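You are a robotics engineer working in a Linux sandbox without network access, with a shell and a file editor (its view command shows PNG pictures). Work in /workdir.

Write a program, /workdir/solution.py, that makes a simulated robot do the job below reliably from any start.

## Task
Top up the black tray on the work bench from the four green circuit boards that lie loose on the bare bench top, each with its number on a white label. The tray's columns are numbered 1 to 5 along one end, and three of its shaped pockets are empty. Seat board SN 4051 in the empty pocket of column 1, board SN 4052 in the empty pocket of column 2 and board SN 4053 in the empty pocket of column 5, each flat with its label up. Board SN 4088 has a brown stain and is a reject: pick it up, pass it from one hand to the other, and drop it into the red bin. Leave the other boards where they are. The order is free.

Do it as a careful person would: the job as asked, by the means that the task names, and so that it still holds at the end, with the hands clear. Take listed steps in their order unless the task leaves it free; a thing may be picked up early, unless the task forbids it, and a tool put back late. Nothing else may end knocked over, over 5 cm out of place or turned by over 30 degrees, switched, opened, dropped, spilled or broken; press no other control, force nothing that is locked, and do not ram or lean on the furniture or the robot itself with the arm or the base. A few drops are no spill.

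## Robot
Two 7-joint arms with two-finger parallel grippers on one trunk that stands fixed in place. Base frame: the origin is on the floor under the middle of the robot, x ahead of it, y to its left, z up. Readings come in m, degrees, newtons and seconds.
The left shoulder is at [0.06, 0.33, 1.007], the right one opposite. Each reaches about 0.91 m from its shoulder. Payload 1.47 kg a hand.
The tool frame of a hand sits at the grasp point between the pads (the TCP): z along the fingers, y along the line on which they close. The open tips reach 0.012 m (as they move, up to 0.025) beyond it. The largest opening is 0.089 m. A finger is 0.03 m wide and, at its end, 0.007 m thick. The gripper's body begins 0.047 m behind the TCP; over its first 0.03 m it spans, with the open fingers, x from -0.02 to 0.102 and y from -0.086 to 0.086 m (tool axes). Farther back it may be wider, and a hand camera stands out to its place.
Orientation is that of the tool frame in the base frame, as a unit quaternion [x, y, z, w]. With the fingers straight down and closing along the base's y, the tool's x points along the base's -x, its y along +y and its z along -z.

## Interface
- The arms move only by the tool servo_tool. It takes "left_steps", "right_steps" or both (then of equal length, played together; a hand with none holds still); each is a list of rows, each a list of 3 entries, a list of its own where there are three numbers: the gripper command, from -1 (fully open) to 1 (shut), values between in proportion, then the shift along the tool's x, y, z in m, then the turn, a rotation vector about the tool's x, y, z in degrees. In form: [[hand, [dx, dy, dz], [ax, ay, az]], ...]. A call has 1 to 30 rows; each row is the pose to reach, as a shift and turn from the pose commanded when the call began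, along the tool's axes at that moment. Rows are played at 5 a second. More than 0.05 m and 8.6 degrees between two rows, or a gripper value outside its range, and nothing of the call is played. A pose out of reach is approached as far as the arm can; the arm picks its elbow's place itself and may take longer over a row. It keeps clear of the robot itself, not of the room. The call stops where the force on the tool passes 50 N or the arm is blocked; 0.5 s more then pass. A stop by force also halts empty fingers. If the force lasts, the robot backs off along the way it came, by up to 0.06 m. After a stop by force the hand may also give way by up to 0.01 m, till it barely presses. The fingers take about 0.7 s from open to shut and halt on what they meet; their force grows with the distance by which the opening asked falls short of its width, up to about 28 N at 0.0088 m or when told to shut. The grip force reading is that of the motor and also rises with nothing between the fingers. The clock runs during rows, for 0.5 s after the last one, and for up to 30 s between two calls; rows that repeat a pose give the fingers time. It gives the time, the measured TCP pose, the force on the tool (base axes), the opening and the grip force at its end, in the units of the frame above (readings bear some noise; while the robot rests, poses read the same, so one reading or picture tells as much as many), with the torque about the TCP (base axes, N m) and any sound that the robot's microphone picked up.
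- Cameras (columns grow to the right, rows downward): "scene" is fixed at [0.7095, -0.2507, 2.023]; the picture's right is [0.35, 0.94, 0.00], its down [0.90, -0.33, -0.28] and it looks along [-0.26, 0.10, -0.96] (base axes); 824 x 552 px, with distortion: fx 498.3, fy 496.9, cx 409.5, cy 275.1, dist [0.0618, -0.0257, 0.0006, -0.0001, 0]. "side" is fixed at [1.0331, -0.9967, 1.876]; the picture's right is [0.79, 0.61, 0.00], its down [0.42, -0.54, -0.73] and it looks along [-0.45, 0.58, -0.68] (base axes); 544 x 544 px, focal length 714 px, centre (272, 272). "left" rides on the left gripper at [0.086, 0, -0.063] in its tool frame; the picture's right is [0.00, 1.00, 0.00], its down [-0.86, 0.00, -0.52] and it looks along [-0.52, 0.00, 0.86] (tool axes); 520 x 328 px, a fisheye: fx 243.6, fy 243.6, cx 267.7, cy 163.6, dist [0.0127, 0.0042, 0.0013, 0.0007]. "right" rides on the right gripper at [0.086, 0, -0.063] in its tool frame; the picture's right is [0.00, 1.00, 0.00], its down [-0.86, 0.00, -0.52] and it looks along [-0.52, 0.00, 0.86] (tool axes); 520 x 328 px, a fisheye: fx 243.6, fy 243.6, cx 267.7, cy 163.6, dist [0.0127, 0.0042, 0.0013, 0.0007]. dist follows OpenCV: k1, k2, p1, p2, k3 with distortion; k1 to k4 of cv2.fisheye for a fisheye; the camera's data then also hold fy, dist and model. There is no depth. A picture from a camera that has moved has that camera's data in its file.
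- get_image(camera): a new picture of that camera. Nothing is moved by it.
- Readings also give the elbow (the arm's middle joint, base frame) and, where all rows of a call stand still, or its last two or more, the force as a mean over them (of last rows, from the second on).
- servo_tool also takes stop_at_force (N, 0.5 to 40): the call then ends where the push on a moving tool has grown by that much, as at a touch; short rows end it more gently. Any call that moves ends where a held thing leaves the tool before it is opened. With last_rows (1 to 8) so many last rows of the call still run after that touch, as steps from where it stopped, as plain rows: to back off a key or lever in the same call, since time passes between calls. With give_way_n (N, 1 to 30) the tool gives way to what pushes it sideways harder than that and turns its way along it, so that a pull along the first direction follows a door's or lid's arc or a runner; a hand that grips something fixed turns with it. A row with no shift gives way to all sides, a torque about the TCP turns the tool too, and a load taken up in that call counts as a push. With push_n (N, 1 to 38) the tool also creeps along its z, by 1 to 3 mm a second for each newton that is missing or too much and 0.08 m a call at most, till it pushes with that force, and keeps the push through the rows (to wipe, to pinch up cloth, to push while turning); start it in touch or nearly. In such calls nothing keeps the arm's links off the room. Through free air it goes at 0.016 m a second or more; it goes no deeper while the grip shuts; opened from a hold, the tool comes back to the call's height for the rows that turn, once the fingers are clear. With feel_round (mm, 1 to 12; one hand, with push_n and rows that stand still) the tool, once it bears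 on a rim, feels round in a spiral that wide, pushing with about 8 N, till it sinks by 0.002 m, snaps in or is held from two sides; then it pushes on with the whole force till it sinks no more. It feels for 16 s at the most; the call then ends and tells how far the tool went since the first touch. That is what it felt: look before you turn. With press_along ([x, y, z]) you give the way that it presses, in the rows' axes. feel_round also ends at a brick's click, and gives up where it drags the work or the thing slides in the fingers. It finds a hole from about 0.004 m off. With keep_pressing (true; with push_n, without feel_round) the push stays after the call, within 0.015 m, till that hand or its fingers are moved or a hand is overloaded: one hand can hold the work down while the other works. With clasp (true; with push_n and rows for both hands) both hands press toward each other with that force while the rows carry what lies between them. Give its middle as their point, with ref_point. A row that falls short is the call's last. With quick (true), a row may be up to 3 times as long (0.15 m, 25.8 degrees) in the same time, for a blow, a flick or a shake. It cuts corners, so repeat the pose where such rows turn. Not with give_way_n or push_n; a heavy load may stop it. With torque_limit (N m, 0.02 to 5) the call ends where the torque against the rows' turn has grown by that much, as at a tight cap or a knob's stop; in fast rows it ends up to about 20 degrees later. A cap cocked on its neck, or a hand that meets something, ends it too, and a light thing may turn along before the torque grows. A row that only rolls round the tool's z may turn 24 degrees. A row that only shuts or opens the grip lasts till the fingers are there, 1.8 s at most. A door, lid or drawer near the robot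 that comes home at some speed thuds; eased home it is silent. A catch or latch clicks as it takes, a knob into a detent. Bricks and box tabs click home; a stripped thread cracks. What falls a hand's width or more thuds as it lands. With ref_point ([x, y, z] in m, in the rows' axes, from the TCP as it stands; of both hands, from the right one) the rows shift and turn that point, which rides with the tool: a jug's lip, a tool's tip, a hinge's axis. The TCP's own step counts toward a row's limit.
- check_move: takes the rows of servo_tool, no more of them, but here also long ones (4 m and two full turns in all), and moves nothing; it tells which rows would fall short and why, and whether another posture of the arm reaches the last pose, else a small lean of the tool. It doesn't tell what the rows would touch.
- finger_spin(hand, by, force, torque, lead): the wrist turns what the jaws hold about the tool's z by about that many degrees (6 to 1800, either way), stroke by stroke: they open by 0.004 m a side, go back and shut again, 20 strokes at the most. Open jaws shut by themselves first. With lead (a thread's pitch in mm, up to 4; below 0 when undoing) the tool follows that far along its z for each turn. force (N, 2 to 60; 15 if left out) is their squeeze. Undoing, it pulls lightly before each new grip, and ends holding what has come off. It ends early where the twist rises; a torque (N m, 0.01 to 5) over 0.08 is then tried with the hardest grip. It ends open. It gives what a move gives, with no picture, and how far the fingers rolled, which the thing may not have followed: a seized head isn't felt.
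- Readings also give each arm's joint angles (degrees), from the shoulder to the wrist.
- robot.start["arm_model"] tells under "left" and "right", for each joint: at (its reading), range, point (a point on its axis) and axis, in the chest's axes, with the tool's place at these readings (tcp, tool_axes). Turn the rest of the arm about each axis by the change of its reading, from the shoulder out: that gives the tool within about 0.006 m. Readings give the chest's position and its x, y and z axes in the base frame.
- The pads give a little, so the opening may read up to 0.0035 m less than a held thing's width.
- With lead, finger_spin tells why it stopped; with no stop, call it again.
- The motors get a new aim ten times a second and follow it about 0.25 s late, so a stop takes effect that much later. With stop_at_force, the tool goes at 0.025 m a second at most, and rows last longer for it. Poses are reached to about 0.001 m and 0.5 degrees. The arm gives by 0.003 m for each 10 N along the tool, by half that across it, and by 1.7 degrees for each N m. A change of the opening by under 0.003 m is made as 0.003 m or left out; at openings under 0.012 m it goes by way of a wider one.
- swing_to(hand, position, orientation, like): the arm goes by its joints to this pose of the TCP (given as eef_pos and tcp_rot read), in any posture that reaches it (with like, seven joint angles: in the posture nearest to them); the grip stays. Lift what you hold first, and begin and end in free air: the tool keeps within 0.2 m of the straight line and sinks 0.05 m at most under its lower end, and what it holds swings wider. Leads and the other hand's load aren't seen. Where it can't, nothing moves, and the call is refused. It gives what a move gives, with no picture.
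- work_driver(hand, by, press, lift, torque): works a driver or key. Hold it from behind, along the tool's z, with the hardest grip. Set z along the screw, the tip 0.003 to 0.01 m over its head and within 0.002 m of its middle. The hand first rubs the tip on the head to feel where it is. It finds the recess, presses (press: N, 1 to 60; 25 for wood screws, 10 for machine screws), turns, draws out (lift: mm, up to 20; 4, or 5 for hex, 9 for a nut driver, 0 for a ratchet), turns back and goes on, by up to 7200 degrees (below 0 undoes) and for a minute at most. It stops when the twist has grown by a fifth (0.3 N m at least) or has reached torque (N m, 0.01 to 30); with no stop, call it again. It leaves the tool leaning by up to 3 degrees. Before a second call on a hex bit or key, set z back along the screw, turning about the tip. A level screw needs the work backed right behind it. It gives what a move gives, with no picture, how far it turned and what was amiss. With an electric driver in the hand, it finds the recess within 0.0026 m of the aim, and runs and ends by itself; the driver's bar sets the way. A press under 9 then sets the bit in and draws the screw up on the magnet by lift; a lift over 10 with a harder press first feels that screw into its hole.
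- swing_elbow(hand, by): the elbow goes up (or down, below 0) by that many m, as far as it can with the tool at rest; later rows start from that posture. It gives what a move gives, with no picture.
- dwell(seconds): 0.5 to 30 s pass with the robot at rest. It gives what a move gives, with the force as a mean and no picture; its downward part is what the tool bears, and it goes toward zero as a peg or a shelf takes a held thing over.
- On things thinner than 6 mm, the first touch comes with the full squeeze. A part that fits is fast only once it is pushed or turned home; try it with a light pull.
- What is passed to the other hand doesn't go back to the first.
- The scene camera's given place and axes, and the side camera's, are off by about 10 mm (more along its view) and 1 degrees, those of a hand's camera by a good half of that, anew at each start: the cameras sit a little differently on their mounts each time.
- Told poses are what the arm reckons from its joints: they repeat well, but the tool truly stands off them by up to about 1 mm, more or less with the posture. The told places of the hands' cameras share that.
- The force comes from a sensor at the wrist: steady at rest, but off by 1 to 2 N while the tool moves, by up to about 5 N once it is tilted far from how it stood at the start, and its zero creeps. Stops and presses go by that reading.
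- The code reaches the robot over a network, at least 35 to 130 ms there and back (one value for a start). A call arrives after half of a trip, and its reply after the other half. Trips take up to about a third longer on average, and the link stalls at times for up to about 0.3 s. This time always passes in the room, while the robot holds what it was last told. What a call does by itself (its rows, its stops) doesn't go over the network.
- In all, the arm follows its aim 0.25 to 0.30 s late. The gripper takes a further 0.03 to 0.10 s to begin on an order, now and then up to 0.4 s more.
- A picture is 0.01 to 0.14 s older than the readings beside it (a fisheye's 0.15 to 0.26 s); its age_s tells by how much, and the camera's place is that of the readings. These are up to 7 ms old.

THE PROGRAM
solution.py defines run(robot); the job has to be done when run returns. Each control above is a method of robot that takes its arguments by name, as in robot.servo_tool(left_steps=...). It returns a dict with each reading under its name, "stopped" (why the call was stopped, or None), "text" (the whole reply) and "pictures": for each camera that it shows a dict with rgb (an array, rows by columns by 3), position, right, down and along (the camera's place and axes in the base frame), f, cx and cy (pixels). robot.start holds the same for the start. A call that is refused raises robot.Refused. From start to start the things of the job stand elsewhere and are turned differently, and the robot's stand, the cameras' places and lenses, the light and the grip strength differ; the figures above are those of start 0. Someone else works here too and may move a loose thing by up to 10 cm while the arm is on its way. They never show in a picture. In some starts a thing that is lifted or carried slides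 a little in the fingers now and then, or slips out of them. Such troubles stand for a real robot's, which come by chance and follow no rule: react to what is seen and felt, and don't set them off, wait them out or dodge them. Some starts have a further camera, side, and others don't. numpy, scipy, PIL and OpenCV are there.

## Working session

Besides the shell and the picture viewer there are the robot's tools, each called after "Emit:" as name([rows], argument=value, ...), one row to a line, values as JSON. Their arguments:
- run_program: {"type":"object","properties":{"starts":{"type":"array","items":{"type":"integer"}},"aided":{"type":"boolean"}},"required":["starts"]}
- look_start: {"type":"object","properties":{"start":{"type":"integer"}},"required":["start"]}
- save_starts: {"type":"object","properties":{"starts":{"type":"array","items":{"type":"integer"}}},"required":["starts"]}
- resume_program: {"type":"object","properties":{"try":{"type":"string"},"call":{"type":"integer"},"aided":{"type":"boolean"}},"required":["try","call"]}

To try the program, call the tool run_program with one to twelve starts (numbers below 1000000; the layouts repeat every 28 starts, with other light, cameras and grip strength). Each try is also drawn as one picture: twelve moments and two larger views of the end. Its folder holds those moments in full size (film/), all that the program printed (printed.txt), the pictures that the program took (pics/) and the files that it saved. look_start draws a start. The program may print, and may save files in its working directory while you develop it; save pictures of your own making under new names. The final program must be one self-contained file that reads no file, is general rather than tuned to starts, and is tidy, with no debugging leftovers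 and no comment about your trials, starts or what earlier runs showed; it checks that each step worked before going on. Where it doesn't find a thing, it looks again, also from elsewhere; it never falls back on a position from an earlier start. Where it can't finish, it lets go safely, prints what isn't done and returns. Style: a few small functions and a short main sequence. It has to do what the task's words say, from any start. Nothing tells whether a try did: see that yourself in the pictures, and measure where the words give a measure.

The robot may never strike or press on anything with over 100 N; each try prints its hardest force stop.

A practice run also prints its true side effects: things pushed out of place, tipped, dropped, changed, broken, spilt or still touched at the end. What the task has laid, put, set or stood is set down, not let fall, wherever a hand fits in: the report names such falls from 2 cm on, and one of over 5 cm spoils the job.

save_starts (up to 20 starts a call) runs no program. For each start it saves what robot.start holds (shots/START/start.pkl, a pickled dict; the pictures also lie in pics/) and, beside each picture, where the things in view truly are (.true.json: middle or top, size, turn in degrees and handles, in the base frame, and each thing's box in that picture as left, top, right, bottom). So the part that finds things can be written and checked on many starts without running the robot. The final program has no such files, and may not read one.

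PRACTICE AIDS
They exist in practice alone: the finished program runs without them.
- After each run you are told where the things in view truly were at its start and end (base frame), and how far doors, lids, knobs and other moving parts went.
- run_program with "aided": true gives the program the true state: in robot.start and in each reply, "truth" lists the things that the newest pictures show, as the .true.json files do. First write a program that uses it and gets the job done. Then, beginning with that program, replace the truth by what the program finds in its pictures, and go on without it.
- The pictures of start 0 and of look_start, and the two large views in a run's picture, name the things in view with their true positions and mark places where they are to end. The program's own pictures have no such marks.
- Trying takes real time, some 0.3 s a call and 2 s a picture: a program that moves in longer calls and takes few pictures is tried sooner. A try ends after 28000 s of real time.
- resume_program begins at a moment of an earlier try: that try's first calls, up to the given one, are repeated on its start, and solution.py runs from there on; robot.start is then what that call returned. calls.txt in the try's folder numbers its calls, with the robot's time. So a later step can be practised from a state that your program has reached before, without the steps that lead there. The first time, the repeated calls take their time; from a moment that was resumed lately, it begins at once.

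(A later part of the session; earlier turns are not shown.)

Emit:
run_program(starts=[11,17,20,3,13,16], aided=true)

```text
start 11: the program ran to its end; ended at 143 s after 86 calls; force stops 0; side effects: none; picture: runs/007_start11/film.png
truly, at the start (base frame, m): circuit board middle [0.468, 0.197, 0.887], turned -17.0 degrees; rework bin middle [0.627, -0.484, 0.91], turned -6.0 degrees; circuit board middle [0.653, 0.389, 0.887], turned -46.0 degrees; station tray pocket B1 top [0.66, 0.031, 0.911], turned -90.0 degrees; circuit board middle [0.645, 0.217, 0.887], turned 110.0 degrees; station tray pocket B2 top [0.66, -0.043, 0.911], turned -90.0 degrees; circuit board middle [0.792, -0.395, 0.887], turned 72.0 degrees; station tray pocket A5 top [0.548, -0.263, 0.911], turned -90.0 degrees; circuit board middle [0.548, 0.031, 0.918], turned -90.0 degrees; circuit board middle [0.548, -0.189, 0.918], turned -90.0 degrees; circuit board middle [0.548, -0.042, 0.918], turned -91.0 degrees; circuit board middle [0.548, -0.116, 0.918], turned -91.0 degrees
truly, at the end (base frame, m): circuit board middle [0.468, 0.197, 0.887], turned -17.0 degrees; rework bin middle [0.627, -0.484, 0.91], turned -6.0 degrees; circuit board middle [0.653, 0.389, 0.887], turned -46.0 degrees; station tray pocket B1 top [0.66, 0.031, 0.911], turned -90.0 degrees; circuit board middle [0.645, 0.217, 0.887], turned 110.0 degrees; station tray pocket B2 top [0.66, -0.043, 0.911], turned -90.0 degrees; circuit board middle [0.792, -0.395, 0.887], turned 72.0 degrees; station tray pocket A5 top [0.548, -0.263, 0.911], turned -90.0 degrees
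truly, parts that move: green start button slides from 0 (shut) to 4 (open) mm: -0 at the start, -0 to -0 on the way, -0 at the end; white near button slides from 0 (shut) to 4 (open) mm: -0 at the start, -0 to -0 on the way, -0 at the end; black far button slides from 0 (shut) to 4 (open) mm: -0 at the start, -0 to -0 on the way, -0 at the end; red stop button slides from 0 (shut) to 7 (open) mm: 0 at the start, 0 to 0 on the way, 0 at the end; tester power switch turns from 0 (shut) to 90 (open) degrees: 0 at the start, 0 to 0 on the way, 0 at the end; yellow read button slides from 0 (shut) to 4 (open) mm: -0 at the start, -0 to -0 on the way, -0 at the end; tester lid turns from 0 (shut) to 100 (open) degrees: 100 at the start, 100 to 100 on the way, 100 at the end; drive switch turns from 0 (shut) to 90 (open) degrees: 0 at the start, 0 to 0 on the way, 0 at the end
 -0.    -0.    -0.  ] None q [-22.5 -37.5 -39.4 103.  -23.8 106.3  27. ] pred [-90. -24.   0. 105.   0.  99.  -0.] elb 1.264 t 23.2
left [-35.05   0.55   1.03  -0.   -40.     0.  ] None q [ 27.1  -8.9   8.2 134.3   4.9  14.1  -3.9] pred [ 35.  -8.  -0. 134.  -0.  14.   0.] elb 1.3049 t 32.0
left [-35.34   0.66   1.04  -9.38  -3.47 110.29] None q [ 30.3  39.3   3.2  49.8   7.1  88.  107.5] pred [ 31.  39.   2.  51.   8.  88. 107.] elb 1.2007 t 37.1
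left [ -34.85    0.66    1.04    6.4    -7.68 -140.2 ] None q [  17.    36.6   35.1   60.6  -28.2   82.1 -127.3] pred [  38.   33.   -1.   62.   -6.   78. -137.] elb 1.217 t 47.0
left [-33.19   0.64   1.04  -0.     0.   -61.86] None q [ 22.3  41.3  23.1  47.9 -15.   93.1 -55.5] pred [ 33.  40.  -0.  48.   0.  92. -62.] elb 1.195 t 50.8
look 0.115 3.1928638373691305
left [ 5.37  0.53  0.93 -0.    0.   -5.37] None q [ -6.8  14.6   1.7 105.1  -0.8  60.4  -4.9] pred [ -5.  14.  -0. 106.   0.  60.  -5.] elb 1.277 t 61.2
look 0.115 2.867965793749633
left [-20.02   0.38   0.93  -0.    -0.     0.02] None q [  6.1 -15.1  13.4 138.8   4.1  56.2  -3.2] pred [ 20. -15.  -0. 139.  -0.  56.   0.] elb 1.303 t 73.5
look 0.115 3.2437869452639236
left [ -9.35   0.56   0.93  -0.     0.   -10.65] None q [ 1.9 19.1  8.5 99.  -2.9 61.7 -9.2] pred [  9.  19.  -0.  99.   0.  62. -11.] elb 1.2671 t 86.2
left [90.    0.33  1.18 -0.   -0.    0.  ] None q [-48.4 -28.9 -27.1 104.5 -13.1 101.3  14.7] pred [-90. -24.  -0. 105.  -0.  99.   0.] elb 1.286 t 95.9
right [ 15.03   0.45   1.03  -0.   -40.     0.  ] None q [ 29.6 -30.1 -15.8 150.9 -19.5  19.4  14.2] pred [ 15. -29.   0. 152.   0.  17.  -0.] elb 1.286 t 102.2
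right [ 14.69   0.56   1.04  -9.38  -3.48 110.34] None q [  43.2   13.9  -28.4   90.1   -3.3   74.1 -108.3] pred [  20.   13.   -2.   90.  -10.   75. -104.] elb 1.2799 t 107.2
right [  15.27    0.56    1.04    6.4    -7.69 -140.23] None q [ 65.6  17.1 -61.6  94.3  23.6  72.  124.2] pred [ 12.   9.   1.  95.   7.  68. 136.] elb 1.28 t 117.1
right [ 17.24   0.54   1.04  -0.     0.   -62.2 ] None q [ 56.   17.7 -46.6  88.3  13.1  79.7  53.5] pred [17. 13.  0. 89. -0. 78. 62.] elb 1.275 t 120.9
look 0.15 4.978604579407108
right [-8.66  0.71  0.95 11.26 -9.91 48.66] None q [  2.8  47.7 -28.8  57.4  35.1  72.6 -64.9] pred [-14.  45.   3.  59.  10.  68. -55.] elb 1.1698 t 132.0
right [-90.     0.33   1.18  -0.    -0.     0.  ] None q [-26.5 -35.7 -38.  103.2 -22.1 105.3  24.8] pred [-90. -24.   0. 105.   0.  99.  -0.] elb 1.2688 t 142.9

start 17: the program ran to its end; ended at 138 s after 87 calls; force stops 0; side effects: none; picture: runs/007_start17/film.png
truly, at the start (base frame, m): circuit board middle [0.487, 0.512, 0.887], turned -115.0 degrees; rework bin middle [0.508, -0.426, 0.91], turned -61.0 degrees; circuit board middle [0.544, 0.361, 0.887], turned -106.0 degrees; station tray pocket B1 top [0.61, 0.072, 0.911], turned -90.0 degrees; circuit board middle [0.597, 0.203, 0.887], turned 151.0 degrees; station tray pocket B2 top [0.61, -0.002, 0.911], turned -90.0 degrees; circuit board middle [0.671, -0.353, 0.887], turned -105.0 degrees; station tray pocket A5 top [0.498, -0.222, 0.911], turned -90.0 degrees; circuit board middle [0.498, -0.148, 0.918], turned -90.0 degrees; circuit board middle [0.498, -0.075, 0.918], turned -91.0 degrees; circuit board middle [0.498, 0.072, 0.918], turned -90.0 degrees; circuit board middle [0.498, -0.001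, 0.918], turned -91.0 degrees; circuit board middle [0.61, -0.148, 0.918], turned -90.0 degrees; circuit board middle [0.61, -0.222, 0.918], turned -89.0 degrees; circuit board middle [0.61, -0.076, 0.918], turned -90.0 degrees; tester power switch middle [0.697, 0.21, 0.966], turned to 0.0 degrees (shut 0.0, open 90.0)
truly, at the end (base frame, m): circuit board middle [0.487, 0.512, 0.887], turned -115.0 degrees; rework bin middle [0.508, -0.426, 0.91], turned -61.0 degrees; circuit board middle [0.544, 0.361, 0.887], turned -106.0 degrees; station tray pocket B1 top [0.61, 0.072, 0.911], turned -90.0 degrees; circuit board middle [0.597, 0.203, 0.887], turned 151.0 degrees; station tray pocket B2 top [0.61, -0.002, 0.911], turned -90.0 degrees; circuit board middle [0.671, -0.353, 0.887], turned -105.0 degrees; station tray pocket A5 top [0.498, -0.222, 0.911], turned -90.0 degrees
truly, parts that move: tester power switch turns from 0 (shut) to 90 (open) degrees: 0 at the start, 0 to 0 on the way, 0 at the end; green start button slides from 0 (shut) to 4 (open) mm: -0 at the start, -0 to -0 on the way, -0 at the end; white near button slides from 0 (shut) to 4 (open) mm: -0 at the start, -0 to -0 on the way, -0 at the end; black far button slides from 0 (shut) to 4 (open) mm: -0 at the start, -0 to -0 on the way, -0 at the end; drive switch turns from 0 (shut) to 90 (open) degrees: 0 at the start, 0 to 0 on the way, 0 at the end; clamp switch turns from 0 (shut) to 90 (open) degrees: 0 at the start, 0 to 0 on the way, 0 at the end; red stop button slides from 0 (shut) to 7 (open) mm: 0 at the start, 0 to 0 on the way, 0 at the end; yellow read button slides from 0 (shut) to 4 (open) mm: -0 at the start, -0 to -0 on the way, -0 at the end
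 [-22.8 -38.  -39.2 103.5 -24.2 106.2  27.6] pred [-90. -24.   0. 105.   0.  99.  -0.] elb 1.2632 t 21.9
left [-34.6    0.49   1.03  -0.   -40.     0.  ] None q [ 39.8 -21.2  -5.7 145.6  -5.8  15.5   4.2] pred [ 35. -21.  -0. 146.  -0.  15.  -0.] elb 1.2991 t 29.9
left [-34.92   0.59   1.04  -9.38  -3.47 110.32] None q [ 34.4  20.8  -4.3  78.5  11.3  78.4 104.1] pred [ 30.  20.   2.  79.   9.  78. 105.] elb 1.2618 t 34.7
left [ -34.38    0.59    1.04    6.4    -7.68 -140.22] None q [  19.2   17.9   21.7   84.8  -14.7   72.  -130.9] pred [  38.   17.   -1.   85.   -7.   71. -136.] elb 1.2708 t 44.1
left [-32.53   0.58   1.04  -0.     0.   -62.07] None q [ 22.5  20.8  12.8  78.3  -4.4  81.1 -59.6] pred [ 33.  21.  -0.  78.   0.  81. -62.] elb 1.2629 t 47.7
look 0.115 3.159673950623923
left [-10.89   0.51   0.93  -0.     0.    -9.11] None q [ 11.8   9.2  -1.1 112.4   0.5  58.4  -9.4] pred [ 11.   9.  -0. 112.   0.  58.  -9.] elb 1.2878 t 57.4
look 0.115 2.943116877510376
left [ 4.68  0.42  0.93 -0.    0.   -4.68] None q [  3.6  -6.5  -8.2 130.9  -0.7  55.4  -4.2] pred [ -5.  -6.  -0. 131.  -0.  56.  -5.] elb 1.3041 t 69.5
look 0.115 2.9192121624049348
left [25.12  0.41  0.93 -0.    0.   -5.12] None q [ -3.3 -10.3 -21.  134.1  -4.6  55.5  -1.5] pred [-25.  -9.  -0. 134.  -0.  55.  -5.] elb 1.3039 t 80.6
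left [90.    0.33  1.18 -0.   -0.    0.  ] None q [-34.3 -32.7 -34.6 103.9 -18.5 103.2  21. ] pred [-90. -24.  -0. 105.  -0.  99.   0.] elb 1.2772 t 86.6
right [ 20.82   0.42   1.03  -0.   -40.     0.  ] None q [ 31.  -38.  -11.3 156.5 -16.5  21.7  12. ] pred [ 21. -37.   0. 158.   0.  20.  -0.] elb 1.2698 t 92.6
right [ 20.45   0.52   1.04  -9.38  -3.48 110.36] None q [  51.9    6.1  -29.    99.    -7.    72.4 -105.5] pred [  26.    6.   -1.   99.  -10.   73. -104.] elb 1.293 t 97.5
right [  21.06    0.52    1.04    6.39   -7.69 -140.25] None q [ 49.    2.8 -31.6 103.6   9.2  67.  133.8] pred [ 18.   2.   1. 104.   7.  67. 135.] elb 1.2979 t 106.9
right [ 23.17   0.51   1.04  -0.     0.   -62.36] None q [ 46.7   6.4 -25.   97.8   2.9  76.5  60.6] pred [23.  6.  0. 98. -0. 76. 62.] elb 1.2929 t 110.6
look 0.115 3.557351194604912
right [ -4.72   0.63   0.93   0.    -0.   144.72] None q [   4.2   35.1  -12.8   75.4    7.8   70.2 -148.9] pred [  -5.   35.    0.   75.   -0.   70. -145.] elb 1.2172 t 124.7
right [-90.     0.33   1.18  -0.    -0.     0.  ] None q [-37.8 -31.7 -32.9 104.  -16.9 103.   19.5] pred [-90. -24.   0. 105.   0.  99.  -0.] elb 1.2791 t 137.6

start 20: the program ran to its end; ended at 116 s after 69 calls; force stops 0; side effects: none; picture: runs/007_start20/film.png
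truly, at the start (base frame, m): circuit board middle [0.147, 0.544, 0.887], turned -47.0 degrees; rework bin middle [0.607, 0.044, 0.91], turned -135.0 degrees; circuit board middle [0.23, 0.644, 0.887], turned 26.0 degrees; station tray pocket B1 top [0.396, 0.465, 0.911], turned -45.0 degrees; circuit board middle [0.165, 0.421, 0.887], turned -24.0 degrees; station tray pocket B2 top [0.448, 0.413, 0.911], turned -45.0 degrees; circuit board middle [0.899, 0.279, 0.887], turned 25.0 degrees; station tray pocket A5 top [0.525, 0.178, 0.911], turned -45.0 degrees; circuit board middle [0.317, 0.386, 0.918], turned -45.0 degrees; circuit board middle [0.369, 0.334, 0.918], turned -46.0 degrees; circuit board middle [0.421, 0.282, 0.918], turned -46.0 degrees; circuit board middle [0.501, 0.361, 0.918], turned -45.0 degrees; tester power switch middle [0.309, 0.677, 0.966], turned to 0.0 degrees (shut 0.0, open 90.0); circuit board middle [0.473, 0.231, 0.918], turned -45.0 degrees; circuit board middle [0.475, 0.545, 0.918], turned -45.0 degrees; station tray middle [0.536, 0.397, 0.917], turned -45.0 degrees
truly, at the end (base frame, m): circuit board middle [0.147, 0.544, 0.887], turned -47.0 degrees; rework bin middle [0.607, 0.044, 0.91], turned -135.0 degrees; circuit board middle [0.23, 0.644, 0.887], turned 26.0 degrees; station tray pocket B1 top [0.396, 0.465, 0.911], turned -45.0 degrees; circuit board middle [0.165, 0.421, 0.887], turned -24.0 degrees; station tray pocket B2 top [0.448, 0.413, 0.911], turned -45.0 degrees; circuit board middle [0.899, 0.279, 0.887], turned 25.0 degrees; station tray pocket A5 top [0.525, 0.178, 0.911], turned -45.0 degrees
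truly, parts that move: tester power switch turns from 0 (shut) to 90 (open) degrees: 0 at the start, 0 to 0 on the way, 0 at the end; green start button slides from 0 (shut) to 4 (open) mm: -0 at the start, -0 to -0 on the way, -0 at the end; tester lid turns from 0 (shut) to 100 (open) degrees: 100 at the start, 100 to 100 on the way, 100 at the end; drive switch turns from 0 (shut) to 90 (open) degrees: 0 at the start, 0 to 0 on the way, 0 at the end; clamp switch turns from 0 (shut) to 90 (open) degrees: 0 at the start, 0 to 0 on the way, 0 at the end; white near button slides from 0 (shut) to 4 (open) mm: -0 at the start, -0 to -0 on the way, -0 at the end; black far button slides from 0 (shut) to 4 (open) mm: -0 at the start, -0 to -0 on the way, -0 at the end; red stop button slides from 0 (shut) to 7 (open) mm: 0 at the start, 0 to 0 on the way, 0 at the end
left [135.49   0.33   1.18  -0.     0.    -0.  ] None q [-46.7 -51.2 -42.8 102.4 -35.8 115.1  41.5] pred [-135.  -24.    0.  106.    0.   99.    0.] elb 1.2211 t 5.3
right [-44.51   0.33   1.18  -0.     0.    -0.  ] None q [-30.9 -24.9  -9.6 105.8  -3.7  98.7   4.4] pred [-44. -24.  -0. 106.  -0.  99.   0.] elb 1.295 t 11.5
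left [  5.31   0.35   1.04  -9.36  -3.51 110.54] None q [ -8.5 -28.7  -2.5 132.1   8.8  73.5 103. ] pred [ -9. -28.  -2. 132.   9.  74. 103.] elb 1.2889 t 19.0
left [   6.23    0.35    1.04    6.38   -7.7  -140.37] None q [  43.5  -39.8  -33.6  133.7  -30.3   77.4 -112.8] pred [  -4.  -32.    1.  135.   -7.   69. -135.] elb 1.26 t 28.7
left [  9.43   0.34   1.04  -0.     0.   -63.57] None q [ 25.5 -32.4 -27.  130.8 -14.5  79.  -49.1] pred [ -9. -28.  -0. 131.   0.  77. -64.] elb 1.2791 t 32.5
look 0.13 3.1242379063443817
left [ 63.12   0.31   0.94  -0.     0.   -23.12] None q [-16.8 -41.6 -40.7 148.3 -27.6  68.2   1.7] pred [-63. -31.   0. 150.   0.  61. -23.] elb 1.2518 t 41.5
look 0.15 4.76259636285602
left [ -6.76   0.78   0.93  13.51 -26.79  26.76] None q [ 20.8  50.9 -19.4  60.4  -0.3  44.2  31.7] pred [ 19.  51. -16.  60.  -4.  44.  34.] elb 1.1541 t 58.8
look 0.115 2.778625332897665
left [ 83.85   0.21   0.93  -0.     0.   -83.85] None q [-32.6 -75.2 -39.9 162.5 -38.4  88.8 -43.9] pred [-84. -57.  -0. 166.   0.  72. -84.] elb 1.121 t 75.9
look 0.18 4.375217990858877
left [  63.19    0.18    0.96  -17.98   24.02 -143.19] None q [  2.9 -82.9 -57.  146.6 -27.3 107.2 -97.3] pred [ -27.  -50.  -42.  149.   -9.   94. -130.] elb 1.0723 t 87.1
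left [135.     0.33   1.18  -0.     0.     0.  ] None q [-68.3 -37.5 -39.  103.3 -23.7 106.1  27.1] pred [-135.  -24.    0.  105.    0.   99.    0.] elb 1.2639 t 98.3
right [ 53.33   0.64   1.03  -0.   -40.     0.  ] None q [ 20.3   9.3  33.5 115.  -13.1  17.2   9.2] pred [ 53.   8.  -0. 115.  -0.  17.   0.] elb 1.289 t 105.3
right [-45.     0.33   1.18  -0.     0.     0.  ] None q [-31.1 -24.9  -9.4 105.   -4.2  99.4   4.9] pred [-45. -24.  -0. 105.  -0.  99.   0.] elb 1.295 t 116.2

start 3: the program ran to its end; ended at 130 s after 84 calls; force stops 0; side effects: none; picture: runs/007_start3/film.png
truly, at the start (base frame, m): circuit board middle [0.486, 0.56, 0.887], turned 73.0 degrees; rework bin middle [0.46, -0.402, 0.91], turned -122.0 degrees; circuit board middle [0.577, 0.366, 0.887], turned 98.0 degrees; station tray pocket B1 top [0.61, 0.082, 0.911], turned -90.0 degrees; circuit board middle [0.586, 0.23, 0.887], turned -129.0 degrees; station tray pocket B2 top [0.61, 0.009, 0.911], turned -90.0 degrees; circuit board middle [0.669, -0.43, 0.887], turned 5.0 degrees; station tray pocket A5 top [0.498, -0.212, 0.911], turned -90.0 degrees; circuit board middle [0.498, -0.138, 0.918], turned -90.0 degrees; circuit board middle [0.498, -0.065, 0.918], turned -91.0 degrees; circuit board middle [0.498, 0.009, 0.918], turned -91.0 degrees; circuit board middle [0.498, 0.083, 0.918], turned -90.0 degrees; circuit board middle [0.61, -0.138, 0.918], turned -90.0 degrees; circuit board middle [0.61, -0.066, 0.918], turned -90.0 degrees; circuit board middle [0.611, -0.211, 0.918], turned -89.0 degrees; station tray middle [0.66, -0.065, 0.917], turned -90.0 degrees
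truly, at the end (base frame, m): circuit board middle [0.486, 0.56, 0.887], turned 73.0 degrees; rework bin middle [0.46, -0.402, 0.91], turned -122.0 degrees; circuit board middle [0.577, 0.366, 0.887], turned 98.0 degrees; station tray pocket B1 top [0.61, 0.082, 0.911], turned -90.0 degrees; circuit board middle [0.586, 0.23, 0.887], turned -129.0 degrees; station tray pocket B2 top [0.61, 0.009, 0.911], turned -90.0 degrees; circuit board middle [0.669, -0.43, 0.887], turned 5.0 degrees; station tray pocket A5 top [0.498, -0.212, 0.911], turned -90.0 degrees
truly, parts that move: green start button slides from 0 (shut) to 4 (open) mm: -0 at the start, -0 to -0 on the way, -0 at the end; white near button slides from 0 (shut) to 4 (open) mm: -0 at the start, -0 to -0 on the way, -0 at the end; drive switch turns from 0 (shut) to 90 (open) degrees: 0 at the start, 0 to 0 on the way, 0 at the end; black far button slides from 0 (shut) to 4 (open) mm: -0 at the start, -0 to -0 on the way, -0 at the end; clamp switch turns from 0 (shut) to 90 (open) degrees: 0 at the start, 0 to 0 on the way, 0 at the end; red stop button slides from 0 (shut) to 7 (open) mm: 0 at the start, 0 to 0 on the way, 0 at the end; tester power switch turns from 0 (shut) to 90 (open) degrees: 0 at the start, 0 to 0 on the way, 0 at the end; yellow read button slides from 0 (shut) to 4 (open) mm: -0 at the start, -0 to -0 on the way, -0 at the end
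0.    -0.  ] None q [-30.1 -34.3 -36.8 103.  -20.2 104.6  23.2] pred [-90. -24.  -0. 104.   0. 100.  -0.] elb 1.273 t 22.0
left [-33.75   0.48   1.03  -0.   -40.    -0.  ] None q [ 42.5 -23.1  -9.3 147.   -9.7  16.    6.9] pred [ 34. -22.  -0. 147.  -0.  15.  -0.] elb 1.297 t 29.7
left [-34.08   0.59   1.04  -9.38  -3.47 110.32] None q [ 39.3  19.3 -11.4  81.   13.7  77.5 102.2] pred [ 29.  19.   2.  81.   9.  77. 105.] elb 1.2661 t 34.6
left [ -33.53    0.59    1.04    6.4    -7.69 -140.22] None q [  21.5   16.2   17.3   86.6  -12.1   71.1 -132.3] pred [  37.   15.   -1.   87.   -7.   70. -136.] elb 1.2739 t 44.1
left [-31.66   0.57   1.04  -0.     0.   -62.09] None q [ 27.7  19.5   5.1  79.6  -1.8  81.  -61.1] pred [ 32.  19.  -0.  80.  -0.  81. -62.] elb 1.2661 t 47.8
look 0.115 3.1136389082469216
left [ -8.91   0.47   0.93  -0.     0.   -11.09] None q [ 16.3   3.7  -7.6 119.2   0.6  57.7 -11.7] pred [  9.   3.  -0. 120.  -0.  57. -11.] elb 1.2959 t 57.7
look 0.115 3.11773767861096
left [ 4.81  0.49  0.93 -0.    0.   -4.81] None q [  8.3   5.3 -13.4 117.6   1.2  57.1  -5.7] pred [ -5.   5.  -0. 117.  -0.  57.  -5.] elb 1.2939 t 68.3
look 0.115 2.989051141601552
left [28.6   0.45  0.93 -0.    0.   -8.6 ] None q [ -4.2  -1.7 -24.2 125.5  -0.9  56.1  -7.6] pred [-29.  -2.  -0. 125.  -0.  56.  -9.] elb 1.3011 t 80.4
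left [90.    0.33  1.18 -0.   -0.    0.  ] None q [-32.1 -33.6 -35.8 103.7 -19.3 103.9  22.2] pred [-90. -24.  -0. 105.  -0.  99.  -0.] elb 1.275 t 86.9
right [ 21.86   0.42   1.03  -0.   -40.     0.  ] None q [ 27.2 -36.9  -6.  156.5  -8.9  20.5   6.6] pred [ 22. -36.  -0. 157.   0.  20.  -0.] elb 1.2729 t 92.8
right [ 21.5    0.53   1.04  -9.38  -3.48 110.36] None q [  43.1    6.1  -18.6   98.5   -7.9   72.3 -105.3] pred [  27.    6.   -1.   98.  -10.   73. -104.] elb 1.2929 t 97.7
right [  22.11    0.53    1.04    6.39   -7.69 -140.25] None q [ 41.5   3.2 -23.  102.9   9.3  66.9 133.5] pred [ 19.   3.   1. 103.   7.  67. 135.] elb 1.2971 t 107.2
right [ 24.2    0.51   1.04  -0.     0.   -62.34] None q [ 40.    6.9 -16.7  96.7   1.7  76.9  61.2] pred [24.  6.  0. 97.  0. 77. 62.] elb 1.292 t 110.8
look 0.115 3.1993503199376256
right [ -9.95   0.58   0.94   1.75   9.85 -10.05] None q [  7.   33.7 -24.9  77.1  14.5  82.1   1.4] pred [-11.  32.   0.  77.   1.  81.   9.] elb 1.224 t 120.3
right [-90.     0.33   1.18  -0.    -0.     0.  ] None q [-28.7 -34.5 -37.3 103.2 -20.9 104.9  23.5] pred [-90. -24.  -0. 105.   0.  99.  -0.] elb 1.272 t 129.6

start 13: the program ran to its end; ended at 130 s after 84 calls; force stops 1, the hardest at 54 N; side effects: none; picture: runs/007_start13/film.png
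truly, at the start (base frame, m): circuit board middle [0.466, 0.476, 0.887], turned -171.0 degrees; rework bin middle [0.46, -0.269, 0.91], turned 180.0 degrees; circuit board middle [0.573, 0.454, 0.887], turned -85.0 degrees; station tray pocket B1 top [0.61, 0.178, 0.911], turned -90.0 degrees; circuit board middle [0.583, 0.333, 0.887], turned 116.0 degrees; station tray pocket B2 top [0.61, 0.104, 0.911], turned -90.0 degrees; circuit board middle [0.778, -0.409, 0.887], turned 95.0 degrees; station tray pocket A5 top [0.498, -0.116, 0.911], turned -90.0 degrees; circuit board middle [0.498, -0.042, 0.918], turned -90.0 degrees; circuit board middle [0.498, 0.031, 0.918], turned -91.0 degrees; circuit board middle [0.498, 0.105, 0.918], turned -91.0 degrees; circuit board middle [0.61, -0.116, 0.918], turned -89.0 degrees; circuit board middle [0.61, -0.042, 0.918], turned -90.0 degrees; circuit board middle [0.498, 0.178, 0.918], turned -90.0 degrees; circuit board middle [0.61, 0.03, 0.918], turned -90.0 degrees; white near button middle [0.444, -0.38, 0.904], slid to -0.0 (shut 0.0, open 0.004)
truly, at the end (base frame, m): circuit board middle [0.466, 0.476, 0.887], turned -171.0 degrees; rework bin middle [0.46, -0.269, 0.91], turned 180.0 degrees; circuit board middle [0.573, 0.454, 0.887], turned -85.0 degrees; station tray pocket B1 top [0.61, 0.178, 0.911], turned -90.0 degrees; circuit board middle [0.583, 0.333, 0.887], turned 116.0 degrees; station tray pocket B2 top [0.61, 0.104, 0.911], turned -90.0 degrees; circuit board middle [0.778, -0.409, 0.887], turned 95.0 degrees; station tray pocket A5 top [0.498, -0.116, 0.911], turned -90.0 degrees; red air valve middle [0.645, -0.616, 0.946], turned to 0.0 degrees (shut 0.0, open 90.0); red stop button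 middle [0.455, -0.545, 0.918], slid to 0.0 (shut 0.0, open 0.007); clamp switch middle [0.545, -0.46, 0.909], turned to 0.0 degrees (shut 0.0, open 90.0); black far button middle [0.444, -0.43, 0.904], slid to -0.0 (shut 0.0, open 0.004); drive switch middle [0.545, -0.385, 0.909], turned to 0.0 degrees (shut 0.0, open 90.0); white near button middle [0.444, -0.38, 0.904], slid to -0.0 (shut 0.0, open 0.004); white clamp pad middle [0.811, -0.608, 1.236], slid to -0.0 (shut 0.0, open 0.025)
truly, parts that move: white near button slides from 0 (shut) to 4 (open) mm: -0 at the start, -0 to -0 on the way, -0 at the end; black far button slides from 0 (shut) to 4 (open) mm: -0 at the start, -0 to -0 on the way, -0 at the end; drive switch turns from 0 (shut) to 90 (open) degrees: 0 at the start, 0 to 0 on the way, 0 at the end; clamp switch turns from 0 (shut) to 90 (open) degrees: 0 at the start, 0 to 0 on the way, 0 at the end; red stop button slides from 0 (shut) to 7 (open) mm: 0 at the start, 0 to 0 on the way, 0 at the end; red air valve turns from 0 (shut) to 90 (open) degrees: 0 at the start, 0 to 0 on the way, 0 at the end; white clamp pad slides from 0 (shut) to 25 (open) mm: -0 at the start, -0 to -0 on the way, -0 at the end; tester power switch turns from 0 (shut) to 90 (open) degrees: 0 at the start, 0 to 0 on the way, 0 at the end
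0.  103.6 -25.1 106.5  28.8] pred [-90. -24.  -0. 105.  -0.  99.   0.] elb 1.26 t 11.3
right [-90.43   0.33   1.18  -0.     0.    -0.  ] None q [-38.8 -31.8 -32.8 104.6 -16.9 102.3  19.2] pred [-90. -24.   0. 105.   0.  99.  -0.] elb 1.2792 t 22.1
left [-25.24   0.43   1.03  -0.   -40.    -0.  ] None q [ 37.3 -33.8 -13.3 154.  -18.2  19.9  13.3] pred [ 25. -33.  -0. 155.  -0.  18.   0.] elb 1.279 t 29.1
left [-25.59   0.54   1.04  -9.38  -3.48 110.35] None q [ 30.7   9.1  -9.8  94.3  11.3  74.1 103. ] pred [ 20.   9.   2.  94.  10.  74. 104.] elb 1.2879 t 34.0
left [ -25.      0.54    1.04    6.4    -7.69 -140.24] None q [  21.4    5.8    6.6   99.7   -7.8   67.4 -134.6] pred [  28.    6.   -1.  100.   -7.   67. -135.] elb 1.293 t 43.5
left [-22.96   0.53   1.04  -0.     0.   -62.28] None q [ 21.2   9.3   1.8  93.3  -0.3  77.6 -62.2] pred [ 23.   9.  -0.  94.   0.  77. -62.] elb 1.288 t 47.2
look 0.115 3.136947165163454
left [13.83  0.46  0.93 -0.   -0.    6.17] None q [  2.5   1.4 -16.5 122.    0.7  56.7   5.8] pred [-14.   1.   0. 122.   0.  57.   6.] elb 1.299 t 59.0
look 0.115 3.270224757309365
left [  5.13   0.5    0.93  -0.     0.   -45.13] None q [  5.3   8.1 -10.9 114.1   1.7  57.9 -46.7] pred [ -5.   8.  -0. 114.   0.  58. -45.] elb 1.29 t 71.0
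look 0.115 2.8810227598574563
left [22.7   0.38  0.93 -0.    0.   -2.7 ] None q [ -6.  -14.2 -16.  137.9  -4.5  55.8   1.1] pred [-23. -14.   0. 138.   0.  56.  -3.] elb 1.303 t 83.0
left [90.    0.33  1.18 -0.   -0.    0.  ] None q [-36.6 -32.7 -33.3 104.6 -17.9 102.5  20.2] pred [-90. -24.  -0. 105.  -0.  99.   0.] elb 1.2769 t 89.2
right [ 30.91   0.46   1.03  -0.   -40.    -0.  ] None q [ 26.2 -26.9   5.3 150.1   7.4  16.6  -5.9] pred [ 31. -26.   0. 150.   0.  16.  -0.] elb 1.2921 t 95.9
right [ 30.58   0.57   1.04  -9.38  -3.47 110.33] None q [  31.1   15.     3.7   86.6  -10.9   75.7 -103.6] pred [  36.   15.   -2.   86.   -9.   76. -105.] elb 1.2771 t 100.8
right [  31.14    0.57    1.04    6.4    -7.69 -140.23] None q [ 45.3  12.1 -18.9  92.2  11.6  69.3 132.3] pred [ 27.  12.   1.  92.   7.  69. 136.] elb 1.283 t 110.4
right [ 33.07   0.55   1.04  -0.     0.   -62.16] None q [41.4 15.4 -9.8 85.4  2.4 79.3 61. ] pred [33. 15.  0. 85. -0. 79. 62.] elb 1.2759 t 114.0
look 0.15 4.166123043916059
right [ -3.34   0.69   0.95  -8.96 -12.03 -36.66] None q [ 14.1  38.4 -21.8  72.5   4.6  59.   36.4] pred [ 1. 37. -3. 72. -9. 60. 43.] elb 1.206 t 122.5
FAIL row 1 steps farther than a row can; nothing moved

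start 16: the program ran to its end; ended at 134 s after 88 calls; force stops 0; side effects: none; picture: runs/007_start16/film.png
truly, at the start (base frame, m): circuit board middle [0.527, 0.404, 0.887], turned 94.0 degrees; rework bin middle [0.534, -0.449, 0.91], turned 166.0 degrees; circuit board middle [0.533, 0.244, 0.887], turned 36.0 degrees; station tray pocket B1 top [0.61, 0.009, 0.911], turned -90.0 degrees; circuit board middle [0.471, 0.132, 0.887], turned 94.0 degrees; station tray pocket B2 top [0.61, -0.065, 0.911], turned -90.0 degrees; circuit board middle [0.661, -0.668, 0.887], turned -57.0 degrees; station tray pocket A5 top [0.498, -0.285, 0.911], turned -90.0 degrees; circuit board middle [0.498, -0.211, 0.918], turned -90.0 degrees; circuit board middle [0.498, -0.138, 0.918], turned -91.0 degrees; circuit board middle [0.498, -0.064, 0.918], turned -91.0 degrees; circuit board middle [0.498, 0.009, 0.918], turned -90.0 degrees; circuit board middle [0.61, -0.211, 0.918], turned -90.0 degrees; circuit board middle [0.61, -0.139, 0.918], turned -90.0 degrees; circuit board middle [0.61, -0.285, 0.918], turned -89.0 degrees; tester power switch middle [0.697, 0.21, 0.966], turned to 0.0 degrees (shut 0.0, open 90.0)
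truly, at the end (base frame, m): circuit board middle [0.527, 0.404, 0.887], turned 94.0 degrees; rework bin middle [0.534, -0.449, 0.91], turned 166.0 degrees; circuit board middle [0.533, 0.244, 0.887], turned 36.0 degrees; station tray pocket B1 top [0.61, 0.009, 0.911], turned -90.0 degrees; circuit board middle [0.471, 0.132, 0.887], turned 94.0 degrees; station tray pocket B2 top [0.61, -0.065, 0.911], turned -90.0 degrees; circuit board middle [0.661, -0.668, 0.887], turned -57.0 degrees; station tray pocket A5 top [0.498, -0.285, 0.911], turned -90.0 degrees
truly, parts that move: tester power switch turns from 0 (shut) to 90 (open) degrees: 0 at the start, 0 to 0 on the way, 0 at the end; green start button slides from 0 (shut) to 4 (open) mm: -0 at the start, -0 to -0 on the way, -0 at the end; white near button slides from 0 (shut) to 4 (open) mm: -0 at the start, -0 to -0 on the way, -0 at the end; black far button slides from 0 (shut) to 4 (open) mm: -0 at the start, -0 to -0 on the way, -0 at the end; drive switch turns from 0 (shut) to 90 (open) degrees: 0 at the start, 0 to 0 on the way, 0 at the end; clamp switch turns from 0 (shut) to 90 (open) degrees: 0 at the start, 0 to 0 on the way, 0 at the end; red stop button slides from 0 (shut) to 7 (open) mm: 0 at the start, 0 to 0 on the way, 0 at the end; yellow read button slides from 0 (shut) to 4 (open) mm: -0 at the start, -0 to -0 on the way, -0 at the end
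28.7 -36.8 -37.6 107.2 -22.1 102.5  24.9] pred [-90. -25.   0. 109.   0.  96.  -0.] elb 1.2662 t 22.0
left [-39.31   0.52   1.03  -0.   -40.    -0.  ] None q [ 38.1 -13.4   1.3 138.8   0.2  14.5   0. ] pred [ 39. -13.  -0. 139.  -0.  14.   0.] elb 1.304 t 30.0
left [-39.62   0.63   1.04  -9.38  -3.47 110.3 ] None q [ 38.5  29.7  -4.   65.2  12.1  82.4 104.1] pred [ 35.  30.   2.  65.   9.  82. 106.] elb 1.2349 t 34.8
left [ -39.11    0.63    1.04    6.4    -7.68 -140.21] None q [  20.9   27.7   29.7   72.6  -21.7   76.4 -128.5] pred [  43.   25.   -1.   73.   -6.   74. -137.] elb 1.2449 t 44.3
left [-37.37   0.62   1.04  -0.     0.   -61.94] None q [ 25.7  31.8  18.5  62.6  -9.2  87.1 -57.1] pred [ 37.  30.  -0.  63.   0.  86. -62.] elb 1.2301 t 47.9
look 0.115 2.982745782753039
left [-10.34   0.44   0.93  -0.     0.    -9.66] None q [  6.9  -2.5   3.6 126.4  -0.1  56.3  -9.3] pred [ 10.  -3.  -0. 127.  -0.  56. -10.] elb 1.3019 t 57.9
look 0.115 2.978662235296661
left [ 10.06   0.44   0.93  -0.     0.   -10.06] None q [ -3.2  -3.2  -6.8 127.2  -0.4  56.   -9.5] pred [-10.  -3.  -0. 127.  -0.  56. -10.] elb 1.302 t 69.9
look 0.115 2.963488055821516
left [-22.94   0.42   0.93  -0.     0.   -17.06] None q [ 13.1  -7.    9.6 131.4   1.6  55.5 -18.3] pred [ 23.  -7.  -0. 131.  -0.  56. -17.] elb 1.3041 t 81.5
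left [90.    0.33  1.18 -0.   -0.    0.  ] None q [-39.  -31.5 -32.1 104.3 -16.7 102.4  19. ] pred [-90. -24.  -0. 105.  -0.  99.   0.] elb 1.28 t 90.0
right [ 14.1    0.4    1.03  -0.   -40.     0.  ] None q [ 23.5 -42.9 -10.7 159.5 -16.6  23.5  11.7] pred [ 14. -42.   0. 160.   0.  22.  -0.] elb 1.2572 t 95.5
right [ 13.72   0.5    1.04  -9.37  -3.48 110.38] None q [  46.2    2.1  -28.9  103.2   -9.    72.2 -104. ] pred [  19.    2.   -1.  103.  -10.   72. -103.] elb 1.298 t 100.2
right [  14.36    0.5     1.04    6.39   -7.69 -140.26] None q [ 36.6  -1.5 -24.9 108.    6.8  66.  135.1] pred [ 11.  -1.   0. 108.   7.  66. 135.] elb 1.3011 t 109.6
right [ 16.55   0.49   1.04  -0.     0.   -62.45] None q [ 36.9   2.  -20.8 102.4   0.9  75.8  61.8] pred [ 17.   2.   0. 102.   0.  76.  62.] elb 1.2979 t 113.2
look 0.15 4.82596847751402
right [ -29.51    0.7     0.97    4.93   -8.7  -150.49] None q [-10.5  48.7 -40.7  56.3  36.2  76.8 135.4] pred [-32.  42.   1.  59.   5.  70. 148.] elb 1.171 t 124.0
right [-90.     0.33   1.18  -0.    -0.     0.  ] None q [-18.5 -40.5 -40.4 103.4 -26.3 107.4  30. ] pred [-90. -24.   0. 105.   0.  99.  -0.] elb 1.256 t 134.0
```

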